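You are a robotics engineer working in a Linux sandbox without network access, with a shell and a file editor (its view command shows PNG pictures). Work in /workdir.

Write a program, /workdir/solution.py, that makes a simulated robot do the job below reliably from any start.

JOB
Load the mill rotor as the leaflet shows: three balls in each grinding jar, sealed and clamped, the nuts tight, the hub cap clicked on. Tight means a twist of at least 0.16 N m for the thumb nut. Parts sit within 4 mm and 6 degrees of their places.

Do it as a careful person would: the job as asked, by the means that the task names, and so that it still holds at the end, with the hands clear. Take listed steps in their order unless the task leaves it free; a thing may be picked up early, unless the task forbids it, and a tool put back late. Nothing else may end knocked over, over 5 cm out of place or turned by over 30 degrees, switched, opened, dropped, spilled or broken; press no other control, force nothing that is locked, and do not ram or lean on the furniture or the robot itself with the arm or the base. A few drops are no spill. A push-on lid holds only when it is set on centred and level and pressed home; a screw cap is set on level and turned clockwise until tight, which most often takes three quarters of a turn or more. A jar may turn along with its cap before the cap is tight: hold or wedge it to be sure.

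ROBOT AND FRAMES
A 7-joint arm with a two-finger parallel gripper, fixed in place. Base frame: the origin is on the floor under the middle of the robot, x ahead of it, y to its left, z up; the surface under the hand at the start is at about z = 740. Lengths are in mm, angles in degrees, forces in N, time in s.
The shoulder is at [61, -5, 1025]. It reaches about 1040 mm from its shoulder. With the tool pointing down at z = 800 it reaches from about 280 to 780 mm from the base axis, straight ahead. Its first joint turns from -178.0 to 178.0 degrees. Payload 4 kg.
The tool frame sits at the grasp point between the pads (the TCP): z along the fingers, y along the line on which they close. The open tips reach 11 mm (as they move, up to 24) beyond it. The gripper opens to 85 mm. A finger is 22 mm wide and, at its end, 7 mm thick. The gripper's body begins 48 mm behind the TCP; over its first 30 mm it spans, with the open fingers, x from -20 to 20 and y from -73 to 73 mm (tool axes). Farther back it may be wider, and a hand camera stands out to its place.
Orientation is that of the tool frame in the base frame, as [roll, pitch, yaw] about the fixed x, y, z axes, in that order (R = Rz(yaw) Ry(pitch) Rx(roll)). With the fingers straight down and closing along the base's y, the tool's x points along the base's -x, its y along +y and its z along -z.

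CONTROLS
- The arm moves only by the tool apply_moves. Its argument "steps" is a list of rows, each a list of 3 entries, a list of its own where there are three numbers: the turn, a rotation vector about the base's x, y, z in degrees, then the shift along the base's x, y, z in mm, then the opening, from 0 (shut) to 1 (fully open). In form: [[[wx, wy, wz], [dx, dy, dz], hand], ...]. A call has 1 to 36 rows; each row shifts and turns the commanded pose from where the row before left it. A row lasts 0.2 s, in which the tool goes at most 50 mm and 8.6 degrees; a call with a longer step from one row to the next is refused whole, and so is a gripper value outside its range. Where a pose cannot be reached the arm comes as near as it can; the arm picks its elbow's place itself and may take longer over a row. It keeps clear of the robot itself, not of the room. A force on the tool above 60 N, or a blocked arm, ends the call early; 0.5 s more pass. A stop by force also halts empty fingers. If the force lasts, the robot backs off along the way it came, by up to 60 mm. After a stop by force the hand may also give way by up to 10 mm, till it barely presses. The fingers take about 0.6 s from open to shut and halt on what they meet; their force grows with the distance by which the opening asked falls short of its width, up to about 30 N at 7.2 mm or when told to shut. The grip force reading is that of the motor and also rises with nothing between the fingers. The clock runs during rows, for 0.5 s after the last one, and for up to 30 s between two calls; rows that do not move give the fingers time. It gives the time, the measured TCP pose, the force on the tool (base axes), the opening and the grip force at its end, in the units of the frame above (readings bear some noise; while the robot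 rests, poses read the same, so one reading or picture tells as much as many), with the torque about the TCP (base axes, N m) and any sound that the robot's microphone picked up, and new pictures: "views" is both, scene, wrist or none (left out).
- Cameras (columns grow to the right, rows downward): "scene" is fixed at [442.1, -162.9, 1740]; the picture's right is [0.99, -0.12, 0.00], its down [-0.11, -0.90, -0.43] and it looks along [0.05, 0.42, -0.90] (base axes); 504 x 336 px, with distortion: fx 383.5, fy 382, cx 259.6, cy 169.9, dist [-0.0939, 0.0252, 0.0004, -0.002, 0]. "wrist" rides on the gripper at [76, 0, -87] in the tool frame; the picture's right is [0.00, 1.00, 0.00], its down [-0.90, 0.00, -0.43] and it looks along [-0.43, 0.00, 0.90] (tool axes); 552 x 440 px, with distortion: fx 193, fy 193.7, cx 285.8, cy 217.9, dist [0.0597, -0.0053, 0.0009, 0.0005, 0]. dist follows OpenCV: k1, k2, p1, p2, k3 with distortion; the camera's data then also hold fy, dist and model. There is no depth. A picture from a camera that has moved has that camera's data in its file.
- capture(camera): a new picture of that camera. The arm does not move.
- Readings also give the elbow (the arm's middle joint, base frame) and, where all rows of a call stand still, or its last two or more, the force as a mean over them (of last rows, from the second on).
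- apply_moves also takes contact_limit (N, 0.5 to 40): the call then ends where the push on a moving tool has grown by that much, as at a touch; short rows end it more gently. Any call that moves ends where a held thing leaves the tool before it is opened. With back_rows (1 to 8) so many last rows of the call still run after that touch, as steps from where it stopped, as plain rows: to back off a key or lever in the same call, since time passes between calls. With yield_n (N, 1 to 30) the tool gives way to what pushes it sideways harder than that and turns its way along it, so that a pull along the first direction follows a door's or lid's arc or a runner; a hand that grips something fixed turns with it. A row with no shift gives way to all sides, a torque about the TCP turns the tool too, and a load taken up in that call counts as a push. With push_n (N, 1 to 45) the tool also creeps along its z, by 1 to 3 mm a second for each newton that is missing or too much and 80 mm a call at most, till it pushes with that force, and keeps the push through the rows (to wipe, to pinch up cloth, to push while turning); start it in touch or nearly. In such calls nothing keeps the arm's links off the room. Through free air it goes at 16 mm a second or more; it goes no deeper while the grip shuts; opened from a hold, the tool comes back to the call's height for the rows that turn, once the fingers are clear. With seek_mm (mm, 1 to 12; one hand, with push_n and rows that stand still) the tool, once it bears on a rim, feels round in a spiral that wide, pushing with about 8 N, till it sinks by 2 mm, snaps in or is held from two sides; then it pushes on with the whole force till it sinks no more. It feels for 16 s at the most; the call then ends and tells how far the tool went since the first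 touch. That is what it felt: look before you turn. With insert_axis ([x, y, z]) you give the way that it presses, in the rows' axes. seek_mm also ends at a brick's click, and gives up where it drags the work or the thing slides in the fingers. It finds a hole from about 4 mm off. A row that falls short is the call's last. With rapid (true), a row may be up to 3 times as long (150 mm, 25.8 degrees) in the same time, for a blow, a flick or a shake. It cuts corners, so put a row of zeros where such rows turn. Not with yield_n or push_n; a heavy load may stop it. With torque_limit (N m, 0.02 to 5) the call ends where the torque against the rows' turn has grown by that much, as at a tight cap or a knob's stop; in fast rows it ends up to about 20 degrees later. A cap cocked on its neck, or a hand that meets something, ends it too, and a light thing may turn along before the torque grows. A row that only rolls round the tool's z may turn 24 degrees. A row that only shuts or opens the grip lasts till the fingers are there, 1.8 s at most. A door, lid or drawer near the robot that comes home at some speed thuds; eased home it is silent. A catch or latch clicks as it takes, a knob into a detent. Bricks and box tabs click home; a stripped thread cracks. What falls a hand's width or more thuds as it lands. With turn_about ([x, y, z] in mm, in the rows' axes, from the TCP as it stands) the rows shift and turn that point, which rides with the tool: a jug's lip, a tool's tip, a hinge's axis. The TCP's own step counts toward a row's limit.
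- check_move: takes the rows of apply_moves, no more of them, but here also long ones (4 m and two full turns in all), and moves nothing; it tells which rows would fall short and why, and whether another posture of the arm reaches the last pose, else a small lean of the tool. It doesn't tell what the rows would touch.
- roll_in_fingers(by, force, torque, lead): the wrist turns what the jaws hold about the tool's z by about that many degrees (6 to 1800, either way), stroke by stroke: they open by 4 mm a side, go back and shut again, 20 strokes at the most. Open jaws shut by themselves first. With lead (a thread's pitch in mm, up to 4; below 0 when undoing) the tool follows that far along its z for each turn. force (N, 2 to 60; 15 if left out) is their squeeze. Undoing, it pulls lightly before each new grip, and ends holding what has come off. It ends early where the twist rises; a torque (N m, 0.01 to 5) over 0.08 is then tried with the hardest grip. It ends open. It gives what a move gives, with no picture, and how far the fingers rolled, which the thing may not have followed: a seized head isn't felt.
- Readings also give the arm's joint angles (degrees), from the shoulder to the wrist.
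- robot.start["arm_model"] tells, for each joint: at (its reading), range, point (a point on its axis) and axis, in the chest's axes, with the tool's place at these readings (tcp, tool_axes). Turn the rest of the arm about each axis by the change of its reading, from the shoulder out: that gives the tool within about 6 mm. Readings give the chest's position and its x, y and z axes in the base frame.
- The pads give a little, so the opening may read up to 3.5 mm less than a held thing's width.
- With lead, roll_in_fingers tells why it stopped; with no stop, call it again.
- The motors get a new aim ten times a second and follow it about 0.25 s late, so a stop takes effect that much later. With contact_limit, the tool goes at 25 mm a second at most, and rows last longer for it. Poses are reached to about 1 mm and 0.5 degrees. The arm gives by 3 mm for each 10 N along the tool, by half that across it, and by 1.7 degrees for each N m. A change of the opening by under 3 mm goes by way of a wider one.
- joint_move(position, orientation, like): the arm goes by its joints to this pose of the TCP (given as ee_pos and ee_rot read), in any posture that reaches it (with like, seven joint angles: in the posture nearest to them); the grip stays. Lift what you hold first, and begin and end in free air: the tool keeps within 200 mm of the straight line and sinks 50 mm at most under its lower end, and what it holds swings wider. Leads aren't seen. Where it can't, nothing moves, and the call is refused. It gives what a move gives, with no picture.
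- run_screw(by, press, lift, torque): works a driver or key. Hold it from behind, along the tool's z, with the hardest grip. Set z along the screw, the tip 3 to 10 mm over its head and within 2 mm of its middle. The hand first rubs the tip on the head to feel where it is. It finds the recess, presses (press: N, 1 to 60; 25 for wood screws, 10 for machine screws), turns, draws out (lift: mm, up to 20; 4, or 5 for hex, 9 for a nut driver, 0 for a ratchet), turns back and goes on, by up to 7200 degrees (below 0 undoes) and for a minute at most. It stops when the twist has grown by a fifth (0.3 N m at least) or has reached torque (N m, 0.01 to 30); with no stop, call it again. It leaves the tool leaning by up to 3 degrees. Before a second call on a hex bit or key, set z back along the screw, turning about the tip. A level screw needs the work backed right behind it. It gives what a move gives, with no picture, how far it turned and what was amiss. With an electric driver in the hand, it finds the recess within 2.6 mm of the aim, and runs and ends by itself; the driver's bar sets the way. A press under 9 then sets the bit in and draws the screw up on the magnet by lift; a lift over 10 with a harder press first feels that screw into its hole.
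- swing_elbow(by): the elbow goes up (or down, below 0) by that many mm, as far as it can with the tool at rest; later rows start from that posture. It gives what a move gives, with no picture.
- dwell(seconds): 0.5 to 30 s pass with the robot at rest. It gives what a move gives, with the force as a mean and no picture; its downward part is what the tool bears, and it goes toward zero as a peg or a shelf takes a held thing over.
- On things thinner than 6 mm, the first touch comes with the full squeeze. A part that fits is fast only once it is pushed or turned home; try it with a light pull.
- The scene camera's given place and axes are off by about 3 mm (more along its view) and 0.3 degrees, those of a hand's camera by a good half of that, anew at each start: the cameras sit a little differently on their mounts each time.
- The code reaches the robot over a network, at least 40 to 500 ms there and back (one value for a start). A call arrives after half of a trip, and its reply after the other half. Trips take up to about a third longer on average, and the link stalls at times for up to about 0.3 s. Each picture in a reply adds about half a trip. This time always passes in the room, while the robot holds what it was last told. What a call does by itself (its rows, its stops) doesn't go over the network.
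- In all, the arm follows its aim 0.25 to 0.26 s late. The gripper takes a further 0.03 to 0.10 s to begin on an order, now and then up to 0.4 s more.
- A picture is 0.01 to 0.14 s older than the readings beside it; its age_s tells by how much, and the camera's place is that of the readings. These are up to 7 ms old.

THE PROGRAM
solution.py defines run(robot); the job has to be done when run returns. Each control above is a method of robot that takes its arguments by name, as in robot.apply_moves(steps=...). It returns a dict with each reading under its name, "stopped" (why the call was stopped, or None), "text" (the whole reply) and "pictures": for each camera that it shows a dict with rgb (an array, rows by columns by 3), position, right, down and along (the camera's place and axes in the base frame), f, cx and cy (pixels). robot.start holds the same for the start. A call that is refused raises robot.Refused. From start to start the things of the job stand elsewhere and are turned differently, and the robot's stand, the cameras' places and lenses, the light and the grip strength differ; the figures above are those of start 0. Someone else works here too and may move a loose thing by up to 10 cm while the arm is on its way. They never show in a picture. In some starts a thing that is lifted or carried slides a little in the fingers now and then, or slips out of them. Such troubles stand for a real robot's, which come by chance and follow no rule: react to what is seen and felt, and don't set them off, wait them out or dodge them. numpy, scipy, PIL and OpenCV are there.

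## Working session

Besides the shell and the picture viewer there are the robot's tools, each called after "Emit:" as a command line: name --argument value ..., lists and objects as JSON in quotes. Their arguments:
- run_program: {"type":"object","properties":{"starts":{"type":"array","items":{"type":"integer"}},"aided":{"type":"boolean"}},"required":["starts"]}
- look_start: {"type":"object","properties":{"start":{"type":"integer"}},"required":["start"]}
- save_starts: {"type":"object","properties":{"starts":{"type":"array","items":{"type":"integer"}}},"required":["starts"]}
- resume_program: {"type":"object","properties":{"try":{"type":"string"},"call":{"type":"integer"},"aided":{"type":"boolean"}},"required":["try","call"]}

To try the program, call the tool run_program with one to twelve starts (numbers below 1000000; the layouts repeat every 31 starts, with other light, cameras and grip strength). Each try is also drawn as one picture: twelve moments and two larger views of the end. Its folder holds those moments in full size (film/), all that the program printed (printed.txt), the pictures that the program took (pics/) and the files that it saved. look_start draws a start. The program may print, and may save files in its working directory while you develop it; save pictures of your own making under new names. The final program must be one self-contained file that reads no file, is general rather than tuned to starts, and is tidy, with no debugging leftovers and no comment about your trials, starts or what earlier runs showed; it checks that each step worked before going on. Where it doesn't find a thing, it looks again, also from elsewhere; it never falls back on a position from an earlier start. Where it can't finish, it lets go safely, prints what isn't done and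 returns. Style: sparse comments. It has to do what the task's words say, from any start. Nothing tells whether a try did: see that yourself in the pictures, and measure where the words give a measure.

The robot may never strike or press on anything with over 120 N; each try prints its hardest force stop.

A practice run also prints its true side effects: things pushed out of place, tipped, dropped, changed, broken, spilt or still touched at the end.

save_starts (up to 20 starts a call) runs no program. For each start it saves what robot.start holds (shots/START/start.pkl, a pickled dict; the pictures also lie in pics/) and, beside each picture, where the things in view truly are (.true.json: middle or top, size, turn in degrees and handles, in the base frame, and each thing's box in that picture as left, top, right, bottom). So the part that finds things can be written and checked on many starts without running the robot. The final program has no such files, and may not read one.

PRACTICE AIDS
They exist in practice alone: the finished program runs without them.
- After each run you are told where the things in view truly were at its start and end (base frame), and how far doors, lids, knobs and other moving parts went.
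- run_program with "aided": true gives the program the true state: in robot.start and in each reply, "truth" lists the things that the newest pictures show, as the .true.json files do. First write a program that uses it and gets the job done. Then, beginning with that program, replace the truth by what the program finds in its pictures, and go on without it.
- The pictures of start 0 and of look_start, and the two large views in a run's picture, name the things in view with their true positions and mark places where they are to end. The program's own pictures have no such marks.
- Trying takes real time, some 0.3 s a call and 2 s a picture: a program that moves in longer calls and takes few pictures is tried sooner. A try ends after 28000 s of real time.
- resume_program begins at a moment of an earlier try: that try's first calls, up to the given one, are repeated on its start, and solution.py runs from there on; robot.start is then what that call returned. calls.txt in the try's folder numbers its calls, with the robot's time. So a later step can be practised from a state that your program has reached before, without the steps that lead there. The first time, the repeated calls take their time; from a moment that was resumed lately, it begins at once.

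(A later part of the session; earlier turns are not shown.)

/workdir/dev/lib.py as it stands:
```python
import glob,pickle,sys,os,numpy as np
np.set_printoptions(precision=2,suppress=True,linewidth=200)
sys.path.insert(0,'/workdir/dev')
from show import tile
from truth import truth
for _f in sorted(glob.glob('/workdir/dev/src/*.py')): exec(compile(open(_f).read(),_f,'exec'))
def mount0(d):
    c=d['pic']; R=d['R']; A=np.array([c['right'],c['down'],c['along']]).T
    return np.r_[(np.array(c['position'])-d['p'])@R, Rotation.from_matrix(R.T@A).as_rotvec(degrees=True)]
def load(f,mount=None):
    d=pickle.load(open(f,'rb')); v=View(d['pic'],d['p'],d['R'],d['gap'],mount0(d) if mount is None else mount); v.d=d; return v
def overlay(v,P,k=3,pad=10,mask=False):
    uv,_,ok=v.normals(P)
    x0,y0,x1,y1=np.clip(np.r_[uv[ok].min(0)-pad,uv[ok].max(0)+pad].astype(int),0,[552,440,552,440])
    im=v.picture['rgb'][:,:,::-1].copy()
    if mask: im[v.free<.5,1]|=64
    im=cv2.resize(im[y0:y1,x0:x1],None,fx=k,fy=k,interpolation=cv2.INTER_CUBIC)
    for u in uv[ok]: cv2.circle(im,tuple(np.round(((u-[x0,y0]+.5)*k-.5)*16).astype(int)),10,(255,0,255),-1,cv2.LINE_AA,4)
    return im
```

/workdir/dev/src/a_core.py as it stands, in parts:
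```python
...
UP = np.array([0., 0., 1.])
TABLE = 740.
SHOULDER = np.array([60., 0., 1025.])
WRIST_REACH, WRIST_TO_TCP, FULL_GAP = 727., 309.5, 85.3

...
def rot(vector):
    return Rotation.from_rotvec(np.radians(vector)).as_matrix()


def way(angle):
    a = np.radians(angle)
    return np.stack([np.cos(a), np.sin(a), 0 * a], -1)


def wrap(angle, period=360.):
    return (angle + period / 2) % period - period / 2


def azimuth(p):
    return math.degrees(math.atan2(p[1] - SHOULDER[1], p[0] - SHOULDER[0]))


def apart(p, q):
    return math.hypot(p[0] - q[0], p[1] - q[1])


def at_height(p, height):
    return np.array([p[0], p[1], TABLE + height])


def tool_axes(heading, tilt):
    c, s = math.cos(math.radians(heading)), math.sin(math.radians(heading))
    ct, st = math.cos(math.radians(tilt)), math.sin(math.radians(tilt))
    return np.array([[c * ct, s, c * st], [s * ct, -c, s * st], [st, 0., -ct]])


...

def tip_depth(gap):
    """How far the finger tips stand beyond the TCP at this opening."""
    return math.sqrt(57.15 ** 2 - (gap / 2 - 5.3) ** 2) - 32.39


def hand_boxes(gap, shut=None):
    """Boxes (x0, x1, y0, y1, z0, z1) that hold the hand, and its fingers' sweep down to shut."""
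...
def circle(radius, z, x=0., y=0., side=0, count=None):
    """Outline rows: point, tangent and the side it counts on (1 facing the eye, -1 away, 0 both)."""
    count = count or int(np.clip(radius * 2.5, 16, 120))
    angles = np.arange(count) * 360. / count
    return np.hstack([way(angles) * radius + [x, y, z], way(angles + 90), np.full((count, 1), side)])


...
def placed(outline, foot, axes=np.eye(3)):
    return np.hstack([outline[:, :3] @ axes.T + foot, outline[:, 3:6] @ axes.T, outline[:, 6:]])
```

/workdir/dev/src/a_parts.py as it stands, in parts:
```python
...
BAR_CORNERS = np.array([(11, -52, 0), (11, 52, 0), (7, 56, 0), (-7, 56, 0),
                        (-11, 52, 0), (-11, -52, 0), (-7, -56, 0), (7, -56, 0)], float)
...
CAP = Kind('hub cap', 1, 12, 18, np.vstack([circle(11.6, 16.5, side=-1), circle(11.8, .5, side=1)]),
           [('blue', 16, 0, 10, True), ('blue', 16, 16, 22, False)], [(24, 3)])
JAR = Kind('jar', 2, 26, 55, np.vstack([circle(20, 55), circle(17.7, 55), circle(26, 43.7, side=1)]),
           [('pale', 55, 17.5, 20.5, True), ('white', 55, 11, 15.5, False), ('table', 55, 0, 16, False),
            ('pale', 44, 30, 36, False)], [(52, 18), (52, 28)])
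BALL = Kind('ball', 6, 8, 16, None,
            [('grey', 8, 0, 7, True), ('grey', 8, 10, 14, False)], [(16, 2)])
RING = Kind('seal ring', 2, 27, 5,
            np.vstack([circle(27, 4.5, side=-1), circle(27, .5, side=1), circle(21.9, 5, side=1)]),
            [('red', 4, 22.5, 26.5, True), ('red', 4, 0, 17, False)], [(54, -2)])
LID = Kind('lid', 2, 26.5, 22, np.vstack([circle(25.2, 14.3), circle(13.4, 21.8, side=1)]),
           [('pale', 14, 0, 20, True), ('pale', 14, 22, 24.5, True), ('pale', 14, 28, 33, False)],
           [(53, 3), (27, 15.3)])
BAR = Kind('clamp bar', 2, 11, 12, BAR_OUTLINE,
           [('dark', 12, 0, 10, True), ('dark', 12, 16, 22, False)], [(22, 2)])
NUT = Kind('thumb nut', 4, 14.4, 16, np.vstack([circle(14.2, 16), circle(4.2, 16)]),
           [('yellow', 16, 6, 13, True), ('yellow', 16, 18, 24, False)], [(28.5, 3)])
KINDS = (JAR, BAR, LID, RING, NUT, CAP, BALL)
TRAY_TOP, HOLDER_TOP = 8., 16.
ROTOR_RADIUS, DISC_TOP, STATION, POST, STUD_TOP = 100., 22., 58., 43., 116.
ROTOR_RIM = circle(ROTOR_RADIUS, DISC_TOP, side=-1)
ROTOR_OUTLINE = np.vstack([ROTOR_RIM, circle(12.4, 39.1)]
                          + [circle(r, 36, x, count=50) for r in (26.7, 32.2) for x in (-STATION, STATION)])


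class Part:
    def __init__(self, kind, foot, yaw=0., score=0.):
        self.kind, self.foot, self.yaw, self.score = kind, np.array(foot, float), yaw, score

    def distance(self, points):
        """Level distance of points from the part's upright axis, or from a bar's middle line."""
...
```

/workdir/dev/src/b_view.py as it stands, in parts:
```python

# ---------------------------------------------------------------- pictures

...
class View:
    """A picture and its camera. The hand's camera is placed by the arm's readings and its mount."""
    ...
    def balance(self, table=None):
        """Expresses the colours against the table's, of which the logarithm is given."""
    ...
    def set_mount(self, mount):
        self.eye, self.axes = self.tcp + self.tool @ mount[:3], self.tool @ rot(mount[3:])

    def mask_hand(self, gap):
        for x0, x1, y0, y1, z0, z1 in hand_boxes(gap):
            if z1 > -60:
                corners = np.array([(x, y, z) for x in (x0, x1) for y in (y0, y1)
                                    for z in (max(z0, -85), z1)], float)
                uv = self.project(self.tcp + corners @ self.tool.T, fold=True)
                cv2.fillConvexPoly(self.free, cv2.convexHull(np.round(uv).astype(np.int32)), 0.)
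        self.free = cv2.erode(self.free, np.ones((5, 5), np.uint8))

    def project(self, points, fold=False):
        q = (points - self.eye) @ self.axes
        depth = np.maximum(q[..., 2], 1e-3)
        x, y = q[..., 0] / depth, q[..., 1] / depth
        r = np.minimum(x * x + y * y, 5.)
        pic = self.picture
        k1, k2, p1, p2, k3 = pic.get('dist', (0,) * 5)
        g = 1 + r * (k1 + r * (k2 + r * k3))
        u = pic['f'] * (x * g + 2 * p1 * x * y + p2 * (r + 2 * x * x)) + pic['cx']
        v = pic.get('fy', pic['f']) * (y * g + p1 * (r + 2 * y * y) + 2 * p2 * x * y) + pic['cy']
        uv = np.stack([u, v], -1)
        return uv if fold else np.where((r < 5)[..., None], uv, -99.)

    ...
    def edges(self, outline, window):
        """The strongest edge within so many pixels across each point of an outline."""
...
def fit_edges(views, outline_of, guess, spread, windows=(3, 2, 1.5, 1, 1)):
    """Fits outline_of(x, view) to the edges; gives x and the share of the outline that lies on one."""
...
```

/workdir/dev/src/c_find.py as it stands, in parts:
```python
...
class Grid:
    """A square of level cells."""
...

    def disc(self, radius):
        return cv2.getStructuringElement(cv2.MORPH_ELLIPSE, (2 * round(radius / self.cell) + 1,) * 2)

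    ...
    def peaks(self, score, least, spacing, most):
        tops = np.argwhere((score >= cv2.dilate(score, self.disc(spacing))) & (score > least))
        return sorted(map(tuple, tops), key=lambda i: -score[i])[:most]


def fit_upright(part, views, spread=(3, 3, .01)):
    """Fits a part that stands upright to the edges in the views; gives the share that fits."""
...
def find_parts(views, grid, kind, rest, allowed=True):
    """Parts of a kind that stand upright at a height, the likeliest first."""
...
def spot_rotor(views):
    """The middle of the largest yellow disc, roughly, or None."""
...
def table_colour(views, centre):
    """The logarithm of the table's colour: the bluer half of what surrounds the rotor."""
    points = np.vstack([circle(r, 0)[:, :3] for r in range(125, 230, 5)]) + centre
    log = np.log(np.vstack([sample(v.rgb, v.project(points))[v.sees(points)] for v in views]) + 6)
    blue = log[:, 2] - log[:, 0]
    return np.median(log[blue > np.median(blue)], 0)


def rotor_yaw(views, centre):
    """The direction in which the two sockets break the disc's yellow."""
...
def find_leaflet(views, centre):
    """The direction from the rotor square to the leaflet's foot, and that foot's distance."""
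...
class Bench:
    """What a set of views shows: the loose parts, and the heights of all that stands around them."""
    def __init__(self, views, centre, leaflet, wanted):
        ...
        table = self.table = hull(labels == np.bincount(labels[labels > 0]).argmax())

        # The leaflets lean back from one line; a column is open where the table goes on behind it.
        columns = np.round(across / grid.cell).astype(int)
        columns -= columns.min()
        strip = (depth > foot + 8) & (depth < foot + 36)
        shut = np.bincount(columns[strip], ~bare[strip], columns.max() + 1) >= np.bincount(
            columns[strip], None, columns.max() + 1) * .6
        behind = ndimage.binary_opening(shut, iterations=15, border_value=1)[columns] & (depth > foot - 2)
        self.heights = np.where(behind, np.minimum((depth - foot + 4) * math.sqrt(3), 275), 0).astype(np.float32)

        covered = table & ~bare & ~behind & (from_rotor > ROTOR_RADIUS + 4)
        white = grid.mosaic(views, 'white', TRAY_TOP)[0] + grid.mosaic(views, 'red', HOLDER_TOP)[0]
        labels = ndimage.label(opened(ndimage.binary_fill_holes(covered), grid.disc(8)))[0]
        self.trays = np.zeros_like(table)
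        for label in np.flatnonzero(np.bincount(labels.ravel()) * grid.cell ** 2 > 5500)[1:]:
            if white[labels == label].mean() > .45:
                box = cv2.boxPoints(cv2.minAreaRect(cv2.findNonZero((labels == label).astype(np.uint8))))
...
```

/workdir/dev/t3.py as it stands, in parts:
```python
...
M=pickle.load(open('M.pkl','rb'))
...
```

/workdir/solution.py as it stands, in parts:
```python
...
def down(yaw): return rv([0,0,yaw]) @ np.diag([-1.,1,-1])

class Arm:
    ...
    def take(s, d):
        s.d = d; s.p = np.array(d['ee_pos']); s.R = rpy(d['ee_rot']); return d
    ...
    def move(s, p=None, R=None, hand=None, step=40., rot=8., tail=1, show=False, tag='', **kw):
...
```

```bash
cd /workdir/dev; python3 - <<'E'
import re
s=open('src/a_core.py').read()
old=s[s.index('def tool_axes'):s.index('def tip_depth')]
new='''class Pose(namedtuple('Pose', 'tcp heading tilt')):
    @property
    def axes(self):
        c, s = math.cos(math.radians(self.heading)), math.sin(math.radians(self.heading))
        ct, st = math.cos(math.radians(self.tilt)), math.sin(math.radians(self.tilt))
        return np.array([[c * ct, s, c * st], [s * ct, -c, s * st], [st, 0., -ct]])

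    @property
    def wrist(self):
        """The wrist's place as seen from the shoulder."""
        return self.tcp - WRIST_TO_TCP * self.axes[:, 2] - SHOULDER

    def shifted(self, shift):
        return self._replace(tcp=self.tcp + shift)

    def at_level(self, z):
        return self.shifted(UP * (z - self.tcp[2]))

    def towards(self, other, share):
        return Pose(*(a + (b - a) * share for a, b in zip(self, other)))

    def reachable(self, margin=0.):
        return (NEAREST <= np.linalg.norm(self.wrist) <= FARTHEST - margin
                and abs(self.heading - azimuth(self.tcp)) <= MOST_ROLL)

    def within_reach(self):
        """The nearest pose on the same level that the arm can take."""
        level, rise = self.wrist * [1, 1, 0], self.wrist[2]
        least, most = (math.sqrt(max(r ** 2 - rise ** 2, 0)) for r in (NEAREST + 10, FARTHEST - 2))
        return self.shifted(level * (np.clip(np.linalg.norm(level), least, most) / np.linalg.norm(level) - 1))


'''
s=s.replace(old,new).replace("WRIST_REACH, WRIST_TO_TCP, FULL_GAP = 727., 309.5, 85.3","NEAREST, FARTHEST, MOST_ROLL = 255., 727., 150.\nWRIST_TO_TCP, FULL_GAP = 309.5, 85.3")
open('src/a_core.py','w').write(s)

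s=open('src/b_view.py').read()
old=s[s.index('    def mask_hand'):s.index('    def project')]
new='''    def mask_hand(self, gap):
        for x0, x1, y0, y1, z0, z1 in hand_boxes(gap):
            if z1 > -60:
                corners = np.array([(x, y, z) for x in (x0, x1) for y in (y0, y1) for z in (max(z0, -85), z1)])
                self.hide(self.tcp + corners @ self.tool.T)

    def hide(self, points):
        """Leaves out the part of the picture that these points enclose."""
        border = cv2.convexHull(np.round(self.project(points, fold=True)).astype(np.int32))
        cv2.fillConvexPoly(self.free, border, 0.)
        cv2.polylines(self.free, [border], True, 0., 4)

'''
s=s.replace(old,new)
open('src/b_view.py','w').write(s)

s=open('src/c_find.py').read()
s=s.replace("""        behind = ndimage.binary_opening(shut, iterations=15, border_value=1)[columns] & (depth > foot - 2)
""","""        shut[:columns[table].min() + 8] = False
        behind = ndimage.binary_opening(shut, iterations=15, border_value=1)[columns] & (depth > foot - 2)
""")
open('src/c_find.py','w').write(s)

s=open('src/a_parts.py').read()
s=s.replace("[(54, -2)]","[(54, -1.7), (54, 1.5)]")
s=s.replace('''ROTOR_OUTLINE = np.vstack([ROTOR_RIM, circle(12.4, 39.1)]
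                          + [circle(r, 36, x, count=50) for r in (26.7, 32.2) for x in (-STATION, STATION)])
''','''STATIONS = [(x, 0.) for x in (-STATION, STATION)]
STUDS = [(x, y) for x in (-STATION, STATION) for y in (POST, -POST)]
ROTOR_OUTLINE = np.vstack([ROTOR_RIM, circle(12.4, 39.1)]
                          + [circle(r, 36, *at, count=50) for r in (26.7, 32.2) for at in STATIONS]
                          + [circle(2.8, STUD_TOP, *at) for at in STUDS])
ROTOR_COLUMNS = ([((0, 0), ROTOR_RADIUS, DISC_TOP), ((0, 0), 12.4, 39), ((0, 0), 3.4, 46)]
                 + [(at, 32.2, 36) for at in STATIONS]
                 + [(at, radius, top) for at in STUDS for radius, top in ((6, 95), (3, STUD_TOP))])

# height: of the part's foot in its place; lead: how far above that it meets its guide;
# push: the force that seats it; guide: the outline to aim at
Seat = namedtuple('Seat', 'kind spot height lead push guide')
JAR_MOUTH = np.vstack([circle(20, 79), circle(17.7, 79)])
SEATS = ([Seat(CAP, (0., 0.), 40, 6, 16, None)]
         + [Seat(JAR, at, 24, 12, 8, np.vstack([circle(26.7, 36), circle(32.2, 36)])) for at in STATIONS]
         + [Seat(BALL, at, 80, 0, 0, JAR_MOUTH) for at in STATIONS for _ in range(3)]
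         + [Seat(RING, at, 68, 11, 4, JAR_MOUTH) for at in STATIONS]
         + [Seat(LID, at, 73, 6, 12, JAR_MOUTH) for at in STATIONS]
         + [Seat(BAR, at, 95, 21, 4, None) for at in STATIONS]
         + [Seat(NUT, at, STUD_TOP, 0, 3, circle(2.8, STUD_TOP)) for at in STUDS])
''')
s+='''
    def shell(self):
        """Points round the part's bottom and top edges."""
        edge = (np.vstack([np.linspace(a, b, 24) for a, b in zip(BAR_CORNERS, np.roll(BAR_CORNERS, 1, 0))])
                if self.kind is BAR else circle(self.kind.radius, 0)[:, :3])
        return np.vstack([edge, edge + UP * self.kind.height]) @ rot(UP * self.yaw).T + self.foot


class Rotor(namedtuple('Rotor', 'centre yaw')):
    def point(self, spot, height):
        return self.centre + rot(UP * self.yaw) @ [*spot, height]

    def part_in(self, seat):
        return Part(seat.kind, self.point(seat.spot, seat.height), self.yaw)
'''
open('src/a_parts.py','w').write(s)
E
cat > src/d_arm.py <<'E'


# ---------------------------------------------------------------- the arm

class Trouble(Exception):
    """A step did not work."""


class Arm:
    def __init__(self, robot):
        self.robot, self.table = robot, None
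        self.read(robot.start)
        self.opening = self.gap
        self.aim = self.measured(azimuth(self.tcp) + robot.start['joint angles'][6])
        picture = robot.start['pictures']['wrist']
        camera = np.array([picture['right'], picture['down'], picture['along']]).T
        self.mount = np.r_[(picture['position'] - self.tcp) @ self.axes,
                           Rotation.from_matrix(self.axes.T @ camera).as_rotvec(degrees=True)]

    def read(self, reply):
        self.reply, self.tcp, self.gap = reply, np.array(reply['ee_pos'], float), reply['finger_gap']
        self.force, self.torque = np.array(reply['ft_force']), np.array(reply['ft_torque'])
        self.axes = Rotation.from_euler('xyz', reply['ee_rot'], degrees=True).as_matrix()

    def measured(self, near):
        heading = math.degrees(math.atan2(self.axes[0, 1], -self.axes[1, 1]))
        return Pose(self.tcp, near + wrap(heading - near), math.degrees(math.asin(self.axes[2, 0])))

    def row(self, shift=(0, 0, 0), turn=np.eye(3)):
        return [Rotation.from_matrix(turn).as_rotvec(degrees=True).tolist(), [float(d) for d in shift],
                float(np.clip(self.opening / FULL_GAP, 0, 1))]

    def send(self, rows, views='none', **limits):
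        """Runs rows of any number; tells why they were stopped, if they were."""
        for i in range(0, len(rows), 36):
            self.read(self.robot.apply_moves(steps=rows[i:i + 36], views=views if i + 36 >= len(rows) else 'none',
                                             **limits))
            log_call(self, len(rows[i:i + 36]), limits)  #DBG
            if self.reply['stopped']:
                break
        return self.reply['stopped']

    def follow(self, poses, pace=45., swing=8.4, still=0, views='none', **limits):
        """Goes through poses; tells whether one of the limits ended the move."""
        path = [self.aim]
        for goal in poses:
            start = path[-1]
            turn = math.hypot(goal.heading - start.heading, goal.tilt - start.tilt)
            count = math.ceil(max(np.linalg.norm(goal.tcp - start.tcp) / pace, turn / swing) - 1e-6)
            path += [start.towards(goal, (i + 1) / count) for i in range(count)]
        legs = list(zip(path, path[1:]))
        rows = [self.row(b.tcp - a.tcp, b.axes @ a.axes.T) for a, b in legs] + [self.row()] * still
        stopped = self.send(rows or [self.row()], views, **limits)
        self.aim = path[-1]
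        if stopped and legs:
            self.aim = min((a.towards(b, share) for a, b in legs for share in np.linspace(0, 1, 21)),
                           key=lambda p: np.linalg.norm(p.tcp - self.tcp) + 30 * np.linalg.norm(p.axes - self.axes))
        if stopped and not (limits and ('as was asked' in stopped or 'torque' in stopped)):
            self.aim = self.measured(self.aim.heading)
            raise Trouble(stopped)
        return bool(stopped)

    def settle(self, tolerance=.4):
        """Works off what is left between the aim and the measured pose."""
        for _ in range(4):
            miss, turn = self.aim.tcp - self.tcp, self.aim.axes @ self.axes.T
            angle = np.degrees(Rotation.from_matrix(turn).magnitude())
            if np.linalg.norm(miss * [1, 1, .4]) < tolerance and angle < 2 * tolerance:
                return
            if np.linalg.norm(miss) > 12 or angle > 6 or self.send([self.row(.8 * miss, turn)]):
                self.aim = self.measured(self.aim.heading)
                raise Trouble('the hand does not get to its aim')

    def lower(self, depth, force, pace=1.5):
        """Goes straight down; tells whether it met something."""
        return self.follow([self.aim.shifted(-UP * depth)], pace, contact_limit=force)

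    def set_opening(self, opening, still=1):
        self.opening = opening
        self.follow([], still=still)

    def view(self):
        """The hand camera's picture that came with the last move."""
        view = View(self.reply['pictures']['wrist'], self.tcp, self.axes, self.gap, self.mount)
        return view.balance(self.table)
E
cat > src/e_plan.py <<'E'


# ---------------------------------------------------------------- planning

def hand_points(gap, shut=None):
    """Points on the hand's surface, in its own frame."""
    points = []
    for box in hand_boxes(gap, shut):
        spacing = 5 if box[5] > -40 else 10
        ticks = [np.linspace(a, b, math.ceil((b - a) / spacing) + 1) for a, b in zip(box[::2], box[1::2])]
        block = np.stack(np.meshgrid(*ticks, indexing='ij'), -1)
        inside = np.zeros(block.shape[:3], bool)
        inside[1:-1, 1:-1, :-1] = True
        points.append(block[~inside])
    return np.vstack(points)


class Grasp(namedtuple('Grasp', 'width low spare tilt along')):
    """Fingers round an upright part: their lowest corner is low above its foot, along from its middle."""

    def pose(self, foot, heading):
        axes, lean = Pose(foot, heading, self.tilt).axes, math.sin(math.radians(self.tilt))
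        tip = foot + self.along * way(heading) + UP * (self.low + (11 - 9 * lean) * lean)
        return Pose(tip + 9 * lean * axes[:, 0] - tip_depth(self.width) * axes[:, 2], heading, self.tilt)

    def points(self):
        return hand_points(self.width + self.spare, self.width)


class Obstacles:
    """A map of heights, widened by several margins."""
    MARGINS = {12: 0., 8: .4, 6: 1., 4: 2.5, 2: 6., 0: 15.}

    def __init__(self, grid, heights):
        self.grid = grid
        self.maps = {m: cv2.dilate(heights, grid.disc(m)) for m in self.MARGINS}

    def risk(self, pose, points):
        """A cost that grows as the hand comes near to things, and is infinite where it touches."""
        world = pose.tcp + points @ pose.axes.T
        heights = world[:, 2] - TABLE
        slack = (heights - heights.min()) / 3
        for margin, cost in self.MARGINS.items():
            if (heights - np.minimum(slack, margin) > self.grid.read(self.maps[margin], world)).all():
                return cost
        return math.inf

    def clear_level(self, pose, points):
        """The lowest level of the TCP at which the points pass over everything."""
        world = pose.tcp + points @ pose.axes.T
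        return pose.tcp[2] + (TABLE + self.grid.read(self.maps[12], world) - world[:, 2]).max()

    def above(self, pose, points, rise):
        return pose.at_level(max(pose.tcp[2] + rise, self.clear_level(pose, points) + 10)).within_reach()

    def route(self, start, goal, points):
        """Up, across and down again, no higher than need be."""
        turn = math.hypot(goal.heading - start.heading, goal.tilt - start.tilt)
        count = math.ceil(max(apart(start.tcp, goal.tcp) / 10, turn / 5, 1))
        level, across = max(start.tcp[2], goal.tcp[2]), []
        for _ in range(3):
            across = [start.towards(goal, i / count).at_level(level).within_reach() for i in range(count + 1)]
            level = max(level, *(self.clear_level(p, points) + (20 if count > 8 else 10) for p in across))
        return [p.at_level(level) for p in across[:-1:8] + across[-1:]] + [goal]


Plan = namedtuple('Plan', 'cost part grasp pick put')


def grasps_of(kind):
    """Ways to hold a kind of part, each with its cost, the cheapest first."""
    found = []
    for rank, (width, low) in enumerate(kind.grips):
        for tilt in (0, 8, 16, 24, 32, 40, 48, 56):
            lean = math.sin(math.radians(tilt))
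            if low + (11 - 9 * lean) * lean > kind.height - 2.5 or tilt > 40 and kind is not BAR:
                continue
            for along in ((0, -15, 15, -30, 30, -45) if kind is BAR else (0,)):
                for spare, cost in ((14, 0), (8, 2)):
                    found.append((cost + 2 * rank + tilt / 12 + (tilt / 25) ** 2 + abs(along) / 8,
                                  Grasp(width, low, spare, tilt, along)))
    return sorted(found)


def headings_for(part, skews=(0,)):
    """Headings from which the fingers fit round a part, each with its cost."""
    middle = azimuth(part.foot)
    if part.kind is BAR:
        return [(abs(skew) / 2, middle + wrap(part.yaw + side + skew - middle)) for side in (90, -90) for skew in skews]
    return [(0., middle + turn) for turn in np.arange(-140, 141, 10.)]


def best_pose(part, grasp, points, obstacles, headings, wish):
    """The cheapest way to bring a grasp to a part, as cost and pose."""
    best = (math.inf, None)
    for cost, heading in sorted((c + abs(h - wish) / 70, h) for c, h in headings):
        pose = grasp.pose(part.foot, heading)
        if cost < best[0] and pose.reachable(4) and pose.shifted(40 * UP).reachable():
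            best = min(best, (cost + obstacles.risk(pose, points), pose), key=lambda b: b[0])
    return best


def turning_range(grasp, foot):
    """The headings between which a grasp can turn a nut."""
    middle = azimuth(foot)
    span = 0
    while span < MOST_ROLL - 6 and all(grasp.pose(foot, middle + side * (span + 6)).reachable(6) for side in (-1, 1)):
        span += 6
    return middle - span, middle + span


def plan_move(part, around, goal, beside, heading, skews=(0,)):
    """The cheapest plan to bring a part to a goal, or None."""
    best = Plan(math.inf, part, None, None, None)
    for cost, grasp in grasps_of(part.kind):
        if cost >= best.cost:
            break
        goal_headings = headings_for(goal)
        if part.kind is NUT and goal.foot[2] > TABLE + STUD_TOP - 1:
            last, first = turning_range(grasp, goal.foot)
            goal_headings = [(600 / (first - last), first)] if first - last > 60 else []
        points = grasp.points()
        pick_cost, pick = best_pose(part, grasp, points, around, headings_for(part, skews), heading)
        if cost + pick_cost < best.cost:
            put_cost, put = best_pose(goal, grasp, points, beside, goal_headings, pick.heading)
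            best = min(best, Plan(cost + pick_cost + put_cost, part, grasp, pick, put), key=lambda p: p.cost)
    return best if best.grasp else None
E
cat > src/f_job.py <<'E'


# ---------------------------------------------------------------- the job

SURVEY_SPOTS = ((-220, 70), (-220, -130), (0, -130), (220, -130), (230, 70), (0, 40))
LEAD = 1.28 / 360


class Job:
    def __init__(self, robot):
        self.robot, self.arm = robot, Arm(robot)
        self.todo, self.done = list(SEATS), []
        self.rotor = self.leaflet = self.bench = None
        self.plan = self.held = None
        self.bosses = []

    # ------------------------------------------------------------ looking around

    def look_from(self, tcp, turn=0., tilt=0.):
        pose = Pose(tcp, azimuth(tcp) + turn, tilt).within_reach()
        self.arm.follow([pose], views='wrist')
        dump(self, 'survey', self.arm.view())  #DBG
        return self.arm.view()

    def find_rotor(self):
        """Spots the rotor from afar, with the arm moved aside if it hides it."""
        arm = self.arm
        arm.follow([arm.aim.at_level(max(arm.tcp[2], TABLE + 310)).within_reach()])
        for side in (None, 40, -40, 0):
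            views = [] if side is None else [self.look_from(SHOULDER + 380 * way(side) + 60 * UP, tilt=24)]
            centre = spot_rotor([View(self.robot.capture(camera='scene')['pictures']['scene']).balance()])
            if centre is None and views:
                centre = spot_rotor(views)
            if centre is not None:
                return centre
        raise Trouble('the rotor is not to be seen')

    def calibrate(self, views, centre):
        """Fits the rotor's place and the camera's mount together to all the views."""
        def outline_of(outline):
            def at(x, view):
                view.set_mount(x[3:])
                return placed(outline, at_height(x, 0), rot(UP * x[2]))
            return at

        mount = self.arm.mount
        x, _ = fit_edges(views, outline_of(ROTOR_RIM), [*centre[:2], 0, *mount], [5, 5, .01, 4, 4, 4, .2, .2, .2],
                         (8, 5, 3, 2))
        x[2] = rotor_yaw(views, at_height(x, 0))
        if self.rotor:
            x[2] = self.rotor.yaw + wrap(x[2] - self.rotor.yaw, 180)
        x, share = fit_edges(views, outline_of(ROTOR_OUTLINE), [*x[:6], *mount[3:]], [5, 5, 3, 4, 4, 4, .3, .3, .3],
                             (1.5, 1.5, 1.3, 1, 1))
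        log('calibrate', x, round(share, 2))  #DBG
        if share < .25:
            raise Trouble('the rotor cannot be measured')
        for view in views:
            view.set_mount(x[3:])
        return Rotor(at_height(x, 0), x[2]), x[3:]

    def survey(self):
        """Measures the rotor and finds the loose parts."""
        arm = self.arm
        centre = self.find_rotor()
        near = centre - way(azimuth(centre)) * max(30, apart(centre, SHOULDER) - 640)
        arm.opening = FULL_GAP
        arm.follow([Pose(at_height(near, 310), azimuth(near), 0).within_reach()])
        views = [self.look_from(at_height(near, 220), tilt=8)]
        centre = spot_rotor([views[0].balance()])
        if centre is None:
            raise Trouble('the rotor is not where it seemed to be')
        views += [self.look_from(at_height(near, 175), turn) for turn in (80, -80)]
        arm.table = table_colour(views, centre)
        views = [view.balance(arm.table) for view in views]
        centre = self.calibrate(views, centre)[0].centre
        leaflet = find_leaflet(views, centre)
        if leaflet is None:
            raise Trouble('the leaflet is not to be seen')
        arm.follow([arm.aim.at_level(TABLE + 200).within_reach()])
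        for right, ahead in SURVEY_SPOTS:
            spot = centre + right * way(leaflet[0] - 90) + ahead * way(leaflet[0])
            views.append(self.look_from(at_height(spot - 30 * way(azimuth(spot)), 200), tilt=20))
        self.rotor, arm.mount = self.calibrate(views, centre)
        wanted = {kind.name: sum(seat.kind is kind for seat in self.todo) for kind in KINDS}
        self.bench = Bench(views, self.rotor.centre, leaflet, wanted)
        self.bosses += [p.foot for p in self.bench.parts if p.kind is RING and p.foot[2] > TABLE + TRAY_TOP]
        log('leaflet', leaflet, *[f'\n  {k} ' + ' '.join(f'{p.score:.2f}{p.foot.round()}' for p in v[:wanted[k] + 1]) for k, v in self.bench.dbg.items()])  #DBG
        dump(self, 'bench', None)  #DBG

    def obstacles(self, without=None):
        """All that stands on the table, less what is centred on a given part."""
        grid, heights = self.bench.grid, self.bench.heights.copy()
        fitted = [self.rotor.part_in(seat) for seat in self.done if seat.kind is not BALL]
        columns = [(Part(NUT, self.rotor.point(at, 0)), radius, top) for at, radius, top in ROTOR_COLUMNS]
        columns += [(p, p.kind.radius, p.foot[2] - TABLE + p.kind.height) for p in self.bench.parts + fitted
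                    if not (without and apart(p.foot, without.foot) < 5)]
        columns += [(Part(RING, foot), 20, HOLDER_TOP + 10) for foot in self.bosses
                    if not (without and apart(foot, without.foot) < 5)]
        for shape, radius, top in columns:
            window = grid.window(shape.foot, 110)
            heights[window] = np.maximum(heights[window], top * (shape.distance(grid.xy[window]) < radius + .5))
        return Obstacles(grid, heights)

    def body(self):
        """Points on the hand and on what it holds."""
        points = hand_points(max(self.arm.gap, self.arm.opening))
        if self.held:
            part = Part(self.plan.part.kind, (0, 0, 0), 90)
            points = np.vstack([points, part.shell() @ self.held_axes().T + self.held[0]])
        return points

    def travel(self, pose, rise, views='none'):
        """Goes over everything to a pose at least so high above the given one."""
        obstacles, body = self.obstacles(), self.body()
        goal = obstacles.above(pose, body, rise) if rise else pose
        self.arm.follow(obstacles.route(self.arm.aim, goal, body), 40 if self.held else 48, views=views)

    # ------------------------------------------------------------ taking a part

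    def choose(self, seat):
        """A plan for the part that is best to take, and whether it has to be put down on the way."""
        parts = [p for p in self.bench.parts if p.kind is seat.kind]
        if not parts:
            raise Trouble(f'no loose {seat.kind.name} is to be seen')
        goal, heading = self.rotor.part_in(seat), self.arm.aim.heading
        beside = self.obstacles(goal)
        plans = [plan_move(p, self.obstacles(p), goal, beside, heading) for p in parts]
        plans = sorted(filter(None, plans), key=lambda p: p.cost - 3 * p.part.score)
        if plans and (plans[0].cost < 16 or plans[0].part.moved):
            return plans[0], False
        for part in parts:
            around = self.obstacles(part)
            for spot in self.free_spots(part):
                plan = plan_move(part, around, spot, around, heading, (0, -10, 10, -20, 20))
                if plan:
                    return plan._replace(goal=spot), True
        if plans:
            return plans[0], False
        raise Trouble(f'there is no way to take the {seat.kind.name}')

    def free_spots(self, part):
        """Places on the bare table, well within reach, where a part can be put down."""
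        grid = self.bench.grid
        free = self.bench.table & (self.obstacles(part).maps[0] == 0)
        room = ndimage.distance_transform_edt(free) * grid.cell
        score = np.minimum(room, 75) - .1 * abs(np.linalg.norm(grid.xy - SHOULDER[:2], axis=-1) - 520)
        spots = [at_height(grid.xy[i], 0) for i in grid.peaks(score.astype(np.float32), 0, 30, 4)]
        spots = [Part(part.kind, spot, azimuth(spot) + turn) for spot in spots for turn in range(90, 270, 30)]
        fits = [(grid.read(room, spot.shell()).min(), i) for i, spot in enumerate(spots)]
        return [spots[i] for gap, i in sorted(fits, reverse=True)[:3] if gap > 6]

    def pick(self, plan):
        arm, part, grasp = self.arm, plan.part, plan.grasp
        arm.opening = grasp.width + grasp.spare
        self.travel(plan.pick, 35 + part.kind.height - grasp.low, 'wrist')
        view, grid = arm.view(), Grid(part.foot, 90, 1.5)
        dump(self, 'hover', view, part=part)  #DBG
        found = find_parts([view], grid, part.kind, part.foot[2] - TABLE, np.linalg.norm(grid.xy - part.foot[:2], axis=-1) < 9)
        log('hover', part.kind.name, part.foot, round(part.yaw), [(p.foot - part.foot, p.yaw, round(p.score, 2), p.dbg) for p in found[:1]])  #DBG
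        if not found or found[0].score < .25:
            raise Trouble(f'the {part.kind.name} is no longer in its place')
        turned = wrap(found[0].yaw - part.yaw, 180)
        part.foot, part.yaw = found[0].foot, part.yaw + turned
        pose = grasp.pose(part.foot, plan.pick.heading + turned)
        rise = part.kind.height - grasp.low + 8
        arm.follow([pose.at_level(arm.aim.tcp[2]).within_reach(), pose.shifted(UP * rise)])
        arm.settle(.8)
        if arm.lower(rise, 6, 5) and arm.tcp[2] > pose.tcp[2] + 2:
            raise Trouble(f'the fingers do not get round the {part.kind.name}')
        arm.set_opening(grasp.width - 10, 2)
        if not -4.5 < arm.gap - grasp.width < 2.5:
            raise Trouble(f'the fingers did not close on the {part.kind.name}')
        offset = (part.foot - arm.tcp) @ arm.axes * [1, 0, 1]
        self.plan, self.held = plan, (offset, arm.measured(pose.heading).tilt)
        self.bench.parts.remove(part)
        arm.follow([arm.aim.shifted(UP * 14)], 7)

    def held_axes(self, tilt=None):
        """The held part's upright axes in the hand's frame."""
        return Pose(UP, 0, self.held[1] if tilt is None else tilt).axes.T

    def pose_for(self, foot, heading):
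        """The pose at which the held part stands upright on a point."""
        pose = Pose(foot, heading, self.held[1])
        return pose.shifted(-pose.axes @ self.held[0])

    def check_hold(self, view, depth_known=False):
        """Measures how the part sits in the fingers."""
        kind, (offset, tilt) = self.plan.part.kind, self.held
        if self.arm.gap < self.plan.grasp.width - 5:
            raise Trouble(f'the {kind.name} has slipped out')
        if kind is BALL:
            return

        def outline_of(x, _):
            return placed(kind.outline, view.tcp + view.tool @ x[:3], view.tool @ self.held_axes(x[3]) @ rot(UP * 90))

        x, share = fit_edges([view], outline_of, [*offset, tilt], [2, .3, .3 if depth_known else 2, 3], (3, 2, 1.5, 1, 1))
        log('held', kind.name, offset, round(tilt, 1), x - [*offset, tilt], round(share, 2), truth_in_hand(self, kind))  #DBG
        part = Part(kind, (0, 0, 0), 90)
        view.hide(view.tcp + (part.shell() @ self.held_axes().T + offset) @ view.tool.T)

    def let_go(self):
        arm, grasp = self.arm, self.plan.grasp
        arm.set_opening(grasp.width + grasp.spare)
        self.held = None

    def put_down(self, spot, heading):
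        """Sets the held part on the table and keeps track of it."""
        arm, pose = self.arm, self.pose_for(spot.foot, heading)
        self.travel(pose, 25)
        arm.follow([pose.shifted(UP * 10)], 20)
        arm.lower(14, 4)
        self.let_go()
        spot.score, spot.moved = self.plan.part.score, True
        self.bench.parts.append(spot)
        arm.follow([arm.aim.shifted(UP * (spot.kind.height + 15)).within_reach()], 20)

    # ------------------------------------------------------------ fitting a part

    def aim_at(self, seat, heading):
        """Looks at the seat and at the held part; gives the pose in which the part is home."""
        pose = self.pose_for(self.rotor.part_in(seat).foot, heading)
        back = 0 if seat.kind is BAR else 22 + 1.2 * seat.kind.radius
        self.travel(pose.shifted(-back * way(heading)), seat.lead + 20, 'wrist')
        view = self.arm.view()
        dump(self, 'over', view, seat=seat)  #DBG
        self.check_hold(view)
        old = self.rotor
        x, share = fit_edges([view], lambda x, _: placed(ROTOR_OUTLINE, at_height(x, 0), rot(UP * x[2])),
                             [*old.centre[:2], old.yaw], [2, 2, 1], (4, 2, 1.5, 1, 1))
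        log('rotor', x - [*old.centre[:2], old.yaw], round(share, 2))  #DBG
        if share < .2:
            raise Trouble('the rotor is no longer in its place')
        if apart(x, old.centre) > 1 or abs(x[2] - old.yaw) > .8:
            self.rotor = Rotor(at_height(x, 0), x[2])
        foot = self.rotor.point(seat.spot, seat.height)
        if seat.guide is not None:
            x, share = fit_edges([view], lambda x, _: placed(seat.guide, at_height(x, 0)), foot[:2], [1, 1], (2, 1.5, 1, 1))
            log('guide', x - foot[:2], round(share, 2))  #DBG
            if share > .5:
                foot[:2] = x
        if seat.kind is BAR:
            heading += wrap(self.rotor.yaw + 90 - heading, 180)
        return self.pose_for(foot, heading)

    def approach(self, seat, home):
        """Brings the held part just over its guide."""
        arm, start = self.arm, home.shifted(UP * (seat.lead + 4))
        arm.follow([home.at_level(arm.aim.tcp[2]).within_reach(), start.shifted(UP * 6)], 30)
        arm.follow([start], 6)
        arm.settle(1.5 if seat.kind is BALL else .4)

    def insert(self, seat, heading):
        arm = self.arm
        for attempt in range(3):
            home = self.aim_at(seat, heading)
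            self.approach(seat, home)
            if seat.kind is BALL:
                arm.follow([home], 3)
                return
            touched = arm.lower(seat.lead + 12, seat.push)
            short = arm.tcp[2] - home.tcp[2]
            log('insert', seat.kind.name, touched, round(short, 1), arm.tcp - home.tcp)  #DBG
            if touched and short > seat.lead / 2:
                arm.follow([], still=2, push_n=max(seat.push, 8), seek_mm=3, insert_axis=[0, 0, -1])
                arm.aim = arm.measured(heading)
                short = arm.tcp[2] - home.tcp[2]
                log('seek', round(short, 1), arm.tcp - home.tcp, arm.reply['text'][:400])  #DBG
            if touched and short < seat.lead / 2:
                return
            arm.follow([arm.aim.at_level(home.tcp[2] + seat.lead + 10)], 6)
        raise Trouble(f'the {seat.kind.name} does not go into its place')

    def nut_twist(self, axis):
        return (self.arm.torque + np.cross(self.arm.tcp - axis, self.arm.force) / 1000)[2]

    def turn_nut(self, pose_at, heading, swing=None, **options):
        """Turns the hand about the nut's axis to a heading."""
        start = self.arm.aim
        swing = swing or (24 if start.tilt == 0 else 8.4)
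        count = max(math.ceil(abs(heading - start.heading) / swing - 1e-6), 1)
        poses = [pose_at(h) for h in np.linspace(start.heading, heading, count + 1)[1:]]
        return self.arm.follow(poses, swing=swing + .01, **options)

    def start_nut(self, seat, first, last):
        """Sets the nut on its stud and turns it until it holds against a pull; gives the place of its foot."""
        arm = self.arm
        for shift in [0 * UP] * 2 + [1.1 * way(angle) for angle in range(0, 360, 60)]:
            home = self.aim_at(seat, first).shifted(shift)
            self.approach(seat, home)
            touched = arm.lower(10, seat.push, 1)
            log('nut touch', touched, arm.tcp - home.tcp)  #DBG
            if touched:
                foot = arm.aim.tcp + arm.aim.axes @ self.held[0] - 1.2 * UP
                self.turn_nut(lambda h: self.pose_for(foot - UP * LEAD * (first - h), h), last, 8.4)
                arm.follow([arm.aim.shifted(UP * 5)], 2.5, still=3)
                log('tug', arm.force)  #DBG
                if arm.force[2] < -2.2:
                    arm.follow([arm.aim.shifted(UP * -3.8)], 2.5)
                    return foot + UP * (1.2 - LEAD * (first - last))
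            arm.follow([arm.aim.at_level(home.tcp[2] + 12)], 6)
        raise Trouble('the thumb nut does not take its thread')

    def screw(self, seat):
        arm, grasp = self.arm, self.plan.grasp
        last, first = turning_range(grasp, self.rotor.part_in(seat).foot)
        foot = self.start_nut(seat, first, last)
        self.held, turned, lowest = None, first - last, TABLE + 108
        foot[2] = TABLE + STUD_TOP - LEAD * turned

        def pose_at(heading, lead=LEAD):
            return grasp.pose(at_height(foot, max(foot[2] - lead * (first - heading), lowest) - TABLE), heading)

        snug = False
        while turned < 4500:
            arm.set_opening(grasp.width + 8)
            self.turn_nut(lambda h: pose_at(h, 0), first)
            arm.settle(.9)
            arm.set_opening(grasp.width - (3.5 if turned < 1800 else 10))
            if arm.gap < grasp.width - (3.2 if turned < 1800 else 5) and False:
                raise Trouble('the thumb nut is not on its stud')
            if not snug:
                snug = (self.turn_nut(pose_at, last) if turned < 1800 else
                        self.turn_nut(pose_at, last, 8.4, torque_limit=.13))
            for _ in range(8):
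                if not snug or arm.aim.heading < last + 6:
                    break
                self.turn_nut(pose_at, arm.aim.heading - 6, still=3)
                log('twist', round(self.nut_twist(foot), 2), round(turned + first - arm.aim.heading))  #DBG
                if self.nut_twist(foot) > .25:
                    return
            else:
                snug = False
            turned += first - arm.aim.heading
            foot[2] -= LEAD * (first - arm.aim.heading)
        raise Trouble('the thumb nut does not get tight')

    def verify(self, seat):
        """Draws the hand back and looks whether the part sits in its place."""
        arm, part = self.arm, self.rotor.part_in(seat)
        if seat.kind is NUT:
            part.foot[2] = TABLE + 108
        clear = arm.aim.shifted(UP * (seat.kind.height + 25 - self.plan.grasp.low)).within_reach()
        if seat.kind is BALL:
            arm.follow([clear], 25)
            return
        arm.follow([clear], 20, views='wrist')
        dump(self, 'done', arm.view(), seat=seat)  #DBG
        foot = part.foot.copy()
        share = fit_upright(part, [arm.view()], (1.5, 1.5, 2))
        log('verify', seat.kind.name, part.foot - foot, round(part.yaw - self.rotor.yaw, 1), round(share, 2))  #DBG

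    def count_balls(self, seat):
        foot = self.rotor.point(seat.spot, 0)
        pose = Pose(at_height(foot, 150), azimuth(foot), 16)
        self.arm.opening = 50
        self.travel(pose.shifted(-(pose.axes @ self.arm.mount[:3]) * [1, 1, 0]).within_reach(), 0, 'wrist')
        dump(self, 'balls', self.arm.view(), seat=seat)  #DBG

    def fit(self, seat):
        plan, staged = self.choose(seat)
        log('PLAN', seat.kind.name, seat.spot, round(plan.cost, 1), staged, tuple(plan.grasp), round(plan.pick.heading), round(plan.put.heading))  #DBG
        self.pick(plan)
        if staged:
            return self.put_down(plan.goal, plan.put.heading)
        if seat.kind is NUT:
            self.screw(seat)
        else:
            self.insert(seat, plan.put.heading)
        self.let_go()
        self.verify(seat)
        self.done.append(self.todo.pop(0))
        if seat.kind is BALL and self.todo[0] is not seat and self.todo[0][:2] != seat[:2]:
            self.count_balls(seat)

    def back_off(self):
        """Puts back what the hand holds and lifts the hand clear."""
        arm = self.arm
        if self.held and arm.gap > self.plan.grasp.width - 5:
            self.put_down(self.plan.part, self.plan.pick.heading)
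        self.held = None
        arm.set_opening(max(arm.opening, arm.gap + 8))
        arm.follow([arm.aim.shifted(UP * 40).within_reach(), arm.aim.at_level(TABLE + 200).within_reach()], 25)

    def work(self):
        troubles, fresh = 0, False
        while self.todo and troubles < 8:
            try:
                if not fresh:
                    self.survey()
                    fresh = True
                self.fit(self.todo[0])
            except Trouble as trouble:
                print('Trying again:', trouble)
                log('TROUBLE', trouble)  #DBG
                troubles, fresh = troubles + 1, False
                self.back_off()
        self.back_off()


def run(robot):
    job = Job(robot)
    job.work()
    print('Not done: ' + ', '.join(seat.kind.name for seat in job.todo) if job.todo else 'The rotor is loaded.')
E
cat > src/z_debug.py <<'E'


import pickle, json, time
np.set_printoptions(precision=2, suppress=True, linewidth=200)
_N = [0, 0]
def log(*a):
    with open('log.txt', 'a') as f: print(*a, file=f)
def log_call(arm, n, limits):
    _N[1] += 1; r = arm.reply
    with open('calls.log', 'a') as f:
        print(_N[1], r['time_s'], n, limits or '', arm.tcp, r['ee_rot'], 'F', r['ft_force'], r['ft_torque'], 'g', r['finger_gap'], r['gripper_force'], 'el', round(r['elbow'][2]), 'j7', r['joint angles'][6], r.get('heard', ''), (r['stopped'] or '')[:90], file=f)
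    if r.get('heard'): log('  heard', r['heard'], 'call', _N[1], r['time_s'])
def dump(job, tag, view, **kw):
    _N[0] += 1
    d = {k: (dict(kind=v.kind.name, foot=v.foot, yaw=v.yaw) if isinstance(v, Part) else (v.kind.name, v.spot, v.height)) for k, v in kw.items()}
    a = job.arm
    if view: d.update(pic=view.picture, p=view.tcp, R=view.tool, gap=a.gap, truth=a.reply.get('truth'))
    else: d.update(heights=job.bench.heights.astype(np.float16), table=job.bench.table, parts=[(p.kind.name, p.foot, p.yaw, p.score) for p in job.bench.parts])
    d.update(mount=a.mount, tablelog=a.table, rotor=job.rotor and tuple(job.rotor), held=job.held, grasp=job.plan and tuple(job.plan.grasp), t=a.reply['time_s'], call=_N[1])
    pickle.dump(d, open(f'{_N[0]:03d}_{tag}.pkl', 'wb'))
    if tag != 'survey': log(f'[{_N[0]} {tag} t={a.reply["time_s"]:.0f} call {_N[1]}]')
_NAMES = {'jar': 'grinding jar', 'lid': 'grinding jar lid', 'ball': 'grinding ball'}
def truth_in_hand(job, kind):
    a = job.arm; T = [t for t in a.reply.get('truth') or [] if t['name'] == _NAMES.get(kind.name, kind.name)]
    if not T: return ''
    t = min(T, key=lambda t: apart(t['centre'], a.tcp))
    return 'TRUE', t['centre'] - (a.tcp + a.axes @ (job.held[0] + job.held_axes() @ UP * kind.height / 2)), t['foot_top_z']
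E
python3 - <<'E'
import re
def sub(f,a,b):
    s=open('/workdir/dev/src/'+f).read(); assert a in s,(f,a); open('/workdir/dev/src/'+f,'w').write(s.replace(a,b))
sub('e_plan.py',"'cost part grasp pick put')","'cost part goal grasp pick put')")
sub('e_plan.py',"Plan(math.inf, part, None,","Plan(math.inf, part, goal, None,")
sub('e_plan.py',"put_cost, part, grasp,","put_cost, part, goal, grasp,")
sub('f_job.py',"plan._replace(goal=spot), True","plan, True")
sub('a_parts.py',"np.array(foot, float), yaw, score\n","np.array(foot, float), yaw, score\n        self.moved = False\n")
sub('c_find.py',"    def disc(self","""    def window(self, centre, half):
        low, high = (np.maximum((centre[:2] + d - self.origin) / self.cell, 0).astype(int) for d in (-half, half))
        return slice(low[0], high[0]), slice(low[1], high[1])

    def disc(self""")
E
cat > build.py <<'E'
import glob,sys
final='final' in sys.argv
out=''
for f in sorted(glob.glob('/workdir/dev/src/*.py')):
    if final and f.endswith('z_debug.py'): continue
    out+=''.join(l for l in open(f) if not(final and '#DBG' in l))
compile(out,'solution.py','exec')
open('/workdir/solution.py','w').write(out); print(len(out.splitlines()),'lines')
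E
python3 build.py
cat > t5.py <<'E'
from lib import *
from t3 import views,M
import t3,time
class FakeArm: pass
for s in (1,5,11,12,22,24):
    V,c=views(s); lf=find_leaflet(V[:3],c)
    j=Job.__new__(Job); j.todo,j.done=list(SEATS),[]; j.rotor=Rotor(c,M[s][2]); j.bench=Bench(V,c,lf,{k.name:k.count for k in KINDS})
    j.bosses=[p.foot for p in j.bench.parts if p.kind is RING]; j.arm=FakeArm(); j.arm.aim=Pose(c,azimuth(c),0)
    print(s)
    while j.todo:
        seat=j.todo[0]; t=time.time()
        try: p,st=j.choose(seat)
        except Trouble as e: print('  ',e); j.todo.pop(0); continue
        if p.cost>3 or st: print('  ',seat.kind.name,round(p.cost,1),st,tuple(p.grasp),round(p.pick.heading-azimuth(p.pick.tcp)),round(p.put.heading-azimuth(p.put.tcp)),'%.1fs'%(time.time()-t))
        j.bench.parts.remove(p.part); j.arm.aim=p.put
        if st: p.goal.moved=True; j.bench.parts.append(p.goal)
        else: j.done.append(j.todo.pop(0))
E
python3 t5.py
```

```text
1191 lines
1
   jar 5.3 False (52, 28, 14, 8, 0) 20 0 0.2s
   ball 3.2 False (16, 2, 14, 8, 0) -70 10 0.2s
   ball 5.5 False (16, 2, 14, 8, 0) -60 10 0.2s
   clamp bar 3.6 False (22, 2, 14, 24, 0) 29 17 0.1s
   clamp bar 18.7 True (22, 2, 8, 32, 0) 30 -91 0.3s
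   thumb nut 6.7 False (28.5, 3, 14, 16, 0) 40 72 0.2s
   thumb nut 3.1 False (28.5, 3, 14, 0, 0) 100 144 0.1s
   thumb nut 10.4 False (28.5, 3, 14, 16, 0) 80 42 0.1s
   thumb nut 5.1 False (28.5, 3, 14, 0, 0) 10 144 0.1s
5
   clamp bar 4.8 False (22, 2, 8, 0, 0) -20 -20 0.1s
   thumb nut 4.5 False (28.5, 3, 14, 0, 0) 40 144 0.2s
   thumb nut 3.5 False (28.5, 3, 14, 0, 0) 140 144 0.1s
   thumb nut 3.8 False (28.5, 3, 14, 0, 0) 100 144 0.1s
11
   clamp bar 5.8 False (22, 2, 14, 24, 0) 64 -65 0.2s
   clamp bar 17.2 True (22, 2, 8, 16, -30) 44 -63 0.4s
   thumb nut 8.9 False (28.5, 3, 14, 24, 0) -40 79 0.2s
   thumb nut 3.2 False (28.5, 3, 14, 0, 0) 90 144 0.1s
12
   ball 3.9 False (16, 2, 14, 16, 0) -20 10 0.0s
   clamp bar 4.3 False (22, 2, 8, 8, 0) 39 23 0.1s
   clamp bar 23.4 True (22, 2, 14, 40, -45) -36 -125 0.2s
   thumb nut 6.6 False (28.5, 3, 14, 0, 0) -140 144 0.2s
   thumb nut 3.0 False (28.5, 3, 14, 0, 0) 140 144 0.1s
   thumb nut 8.0 False (28.5, 3, 14, 16, 0) 80 60 0.1s
   thumb nut 3.2 False (28.5, 3, 14, 0, 0) 90 144 0.1s
22
   hub cap 12.4 True (24, 3, 14, 40, 0) -20 -61 0.2s
   clamp bar 4.3 False (22, 2, 14, 16, 0) 50 24 0.1s
   clamp bar 22.1 True (22, 2, 14, 24, -45) 45 96 0.3s
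   thumb nut 3.8 False (28.5, 3, 14, 0, 0) 50 144 0.1s
   thumb nut 4.7 False (28.5, 3, 14, 0, 0) 80 144 0.1s
   thumb nut 10.9 False (28.5, 3, 14, 32, 0) 30 73 0.0s
   no loose thumb nut is to be seen
24
   clamp bar 10.2 False (22, 2, 8, 8, -30) 45 24 0.1s
   thumb nut 4.0 False (28.5, 3, 14, 0, 0) 40 144 0.2s
   thumb nut 4.3 False (28.5, 3, 14, 8, 0) 110 144 0.1s
   thumb nut 8.8 False (28.5, 3, 14, 24, 0) 50 79 0.1s
   there is no way to take the thumb nut
```

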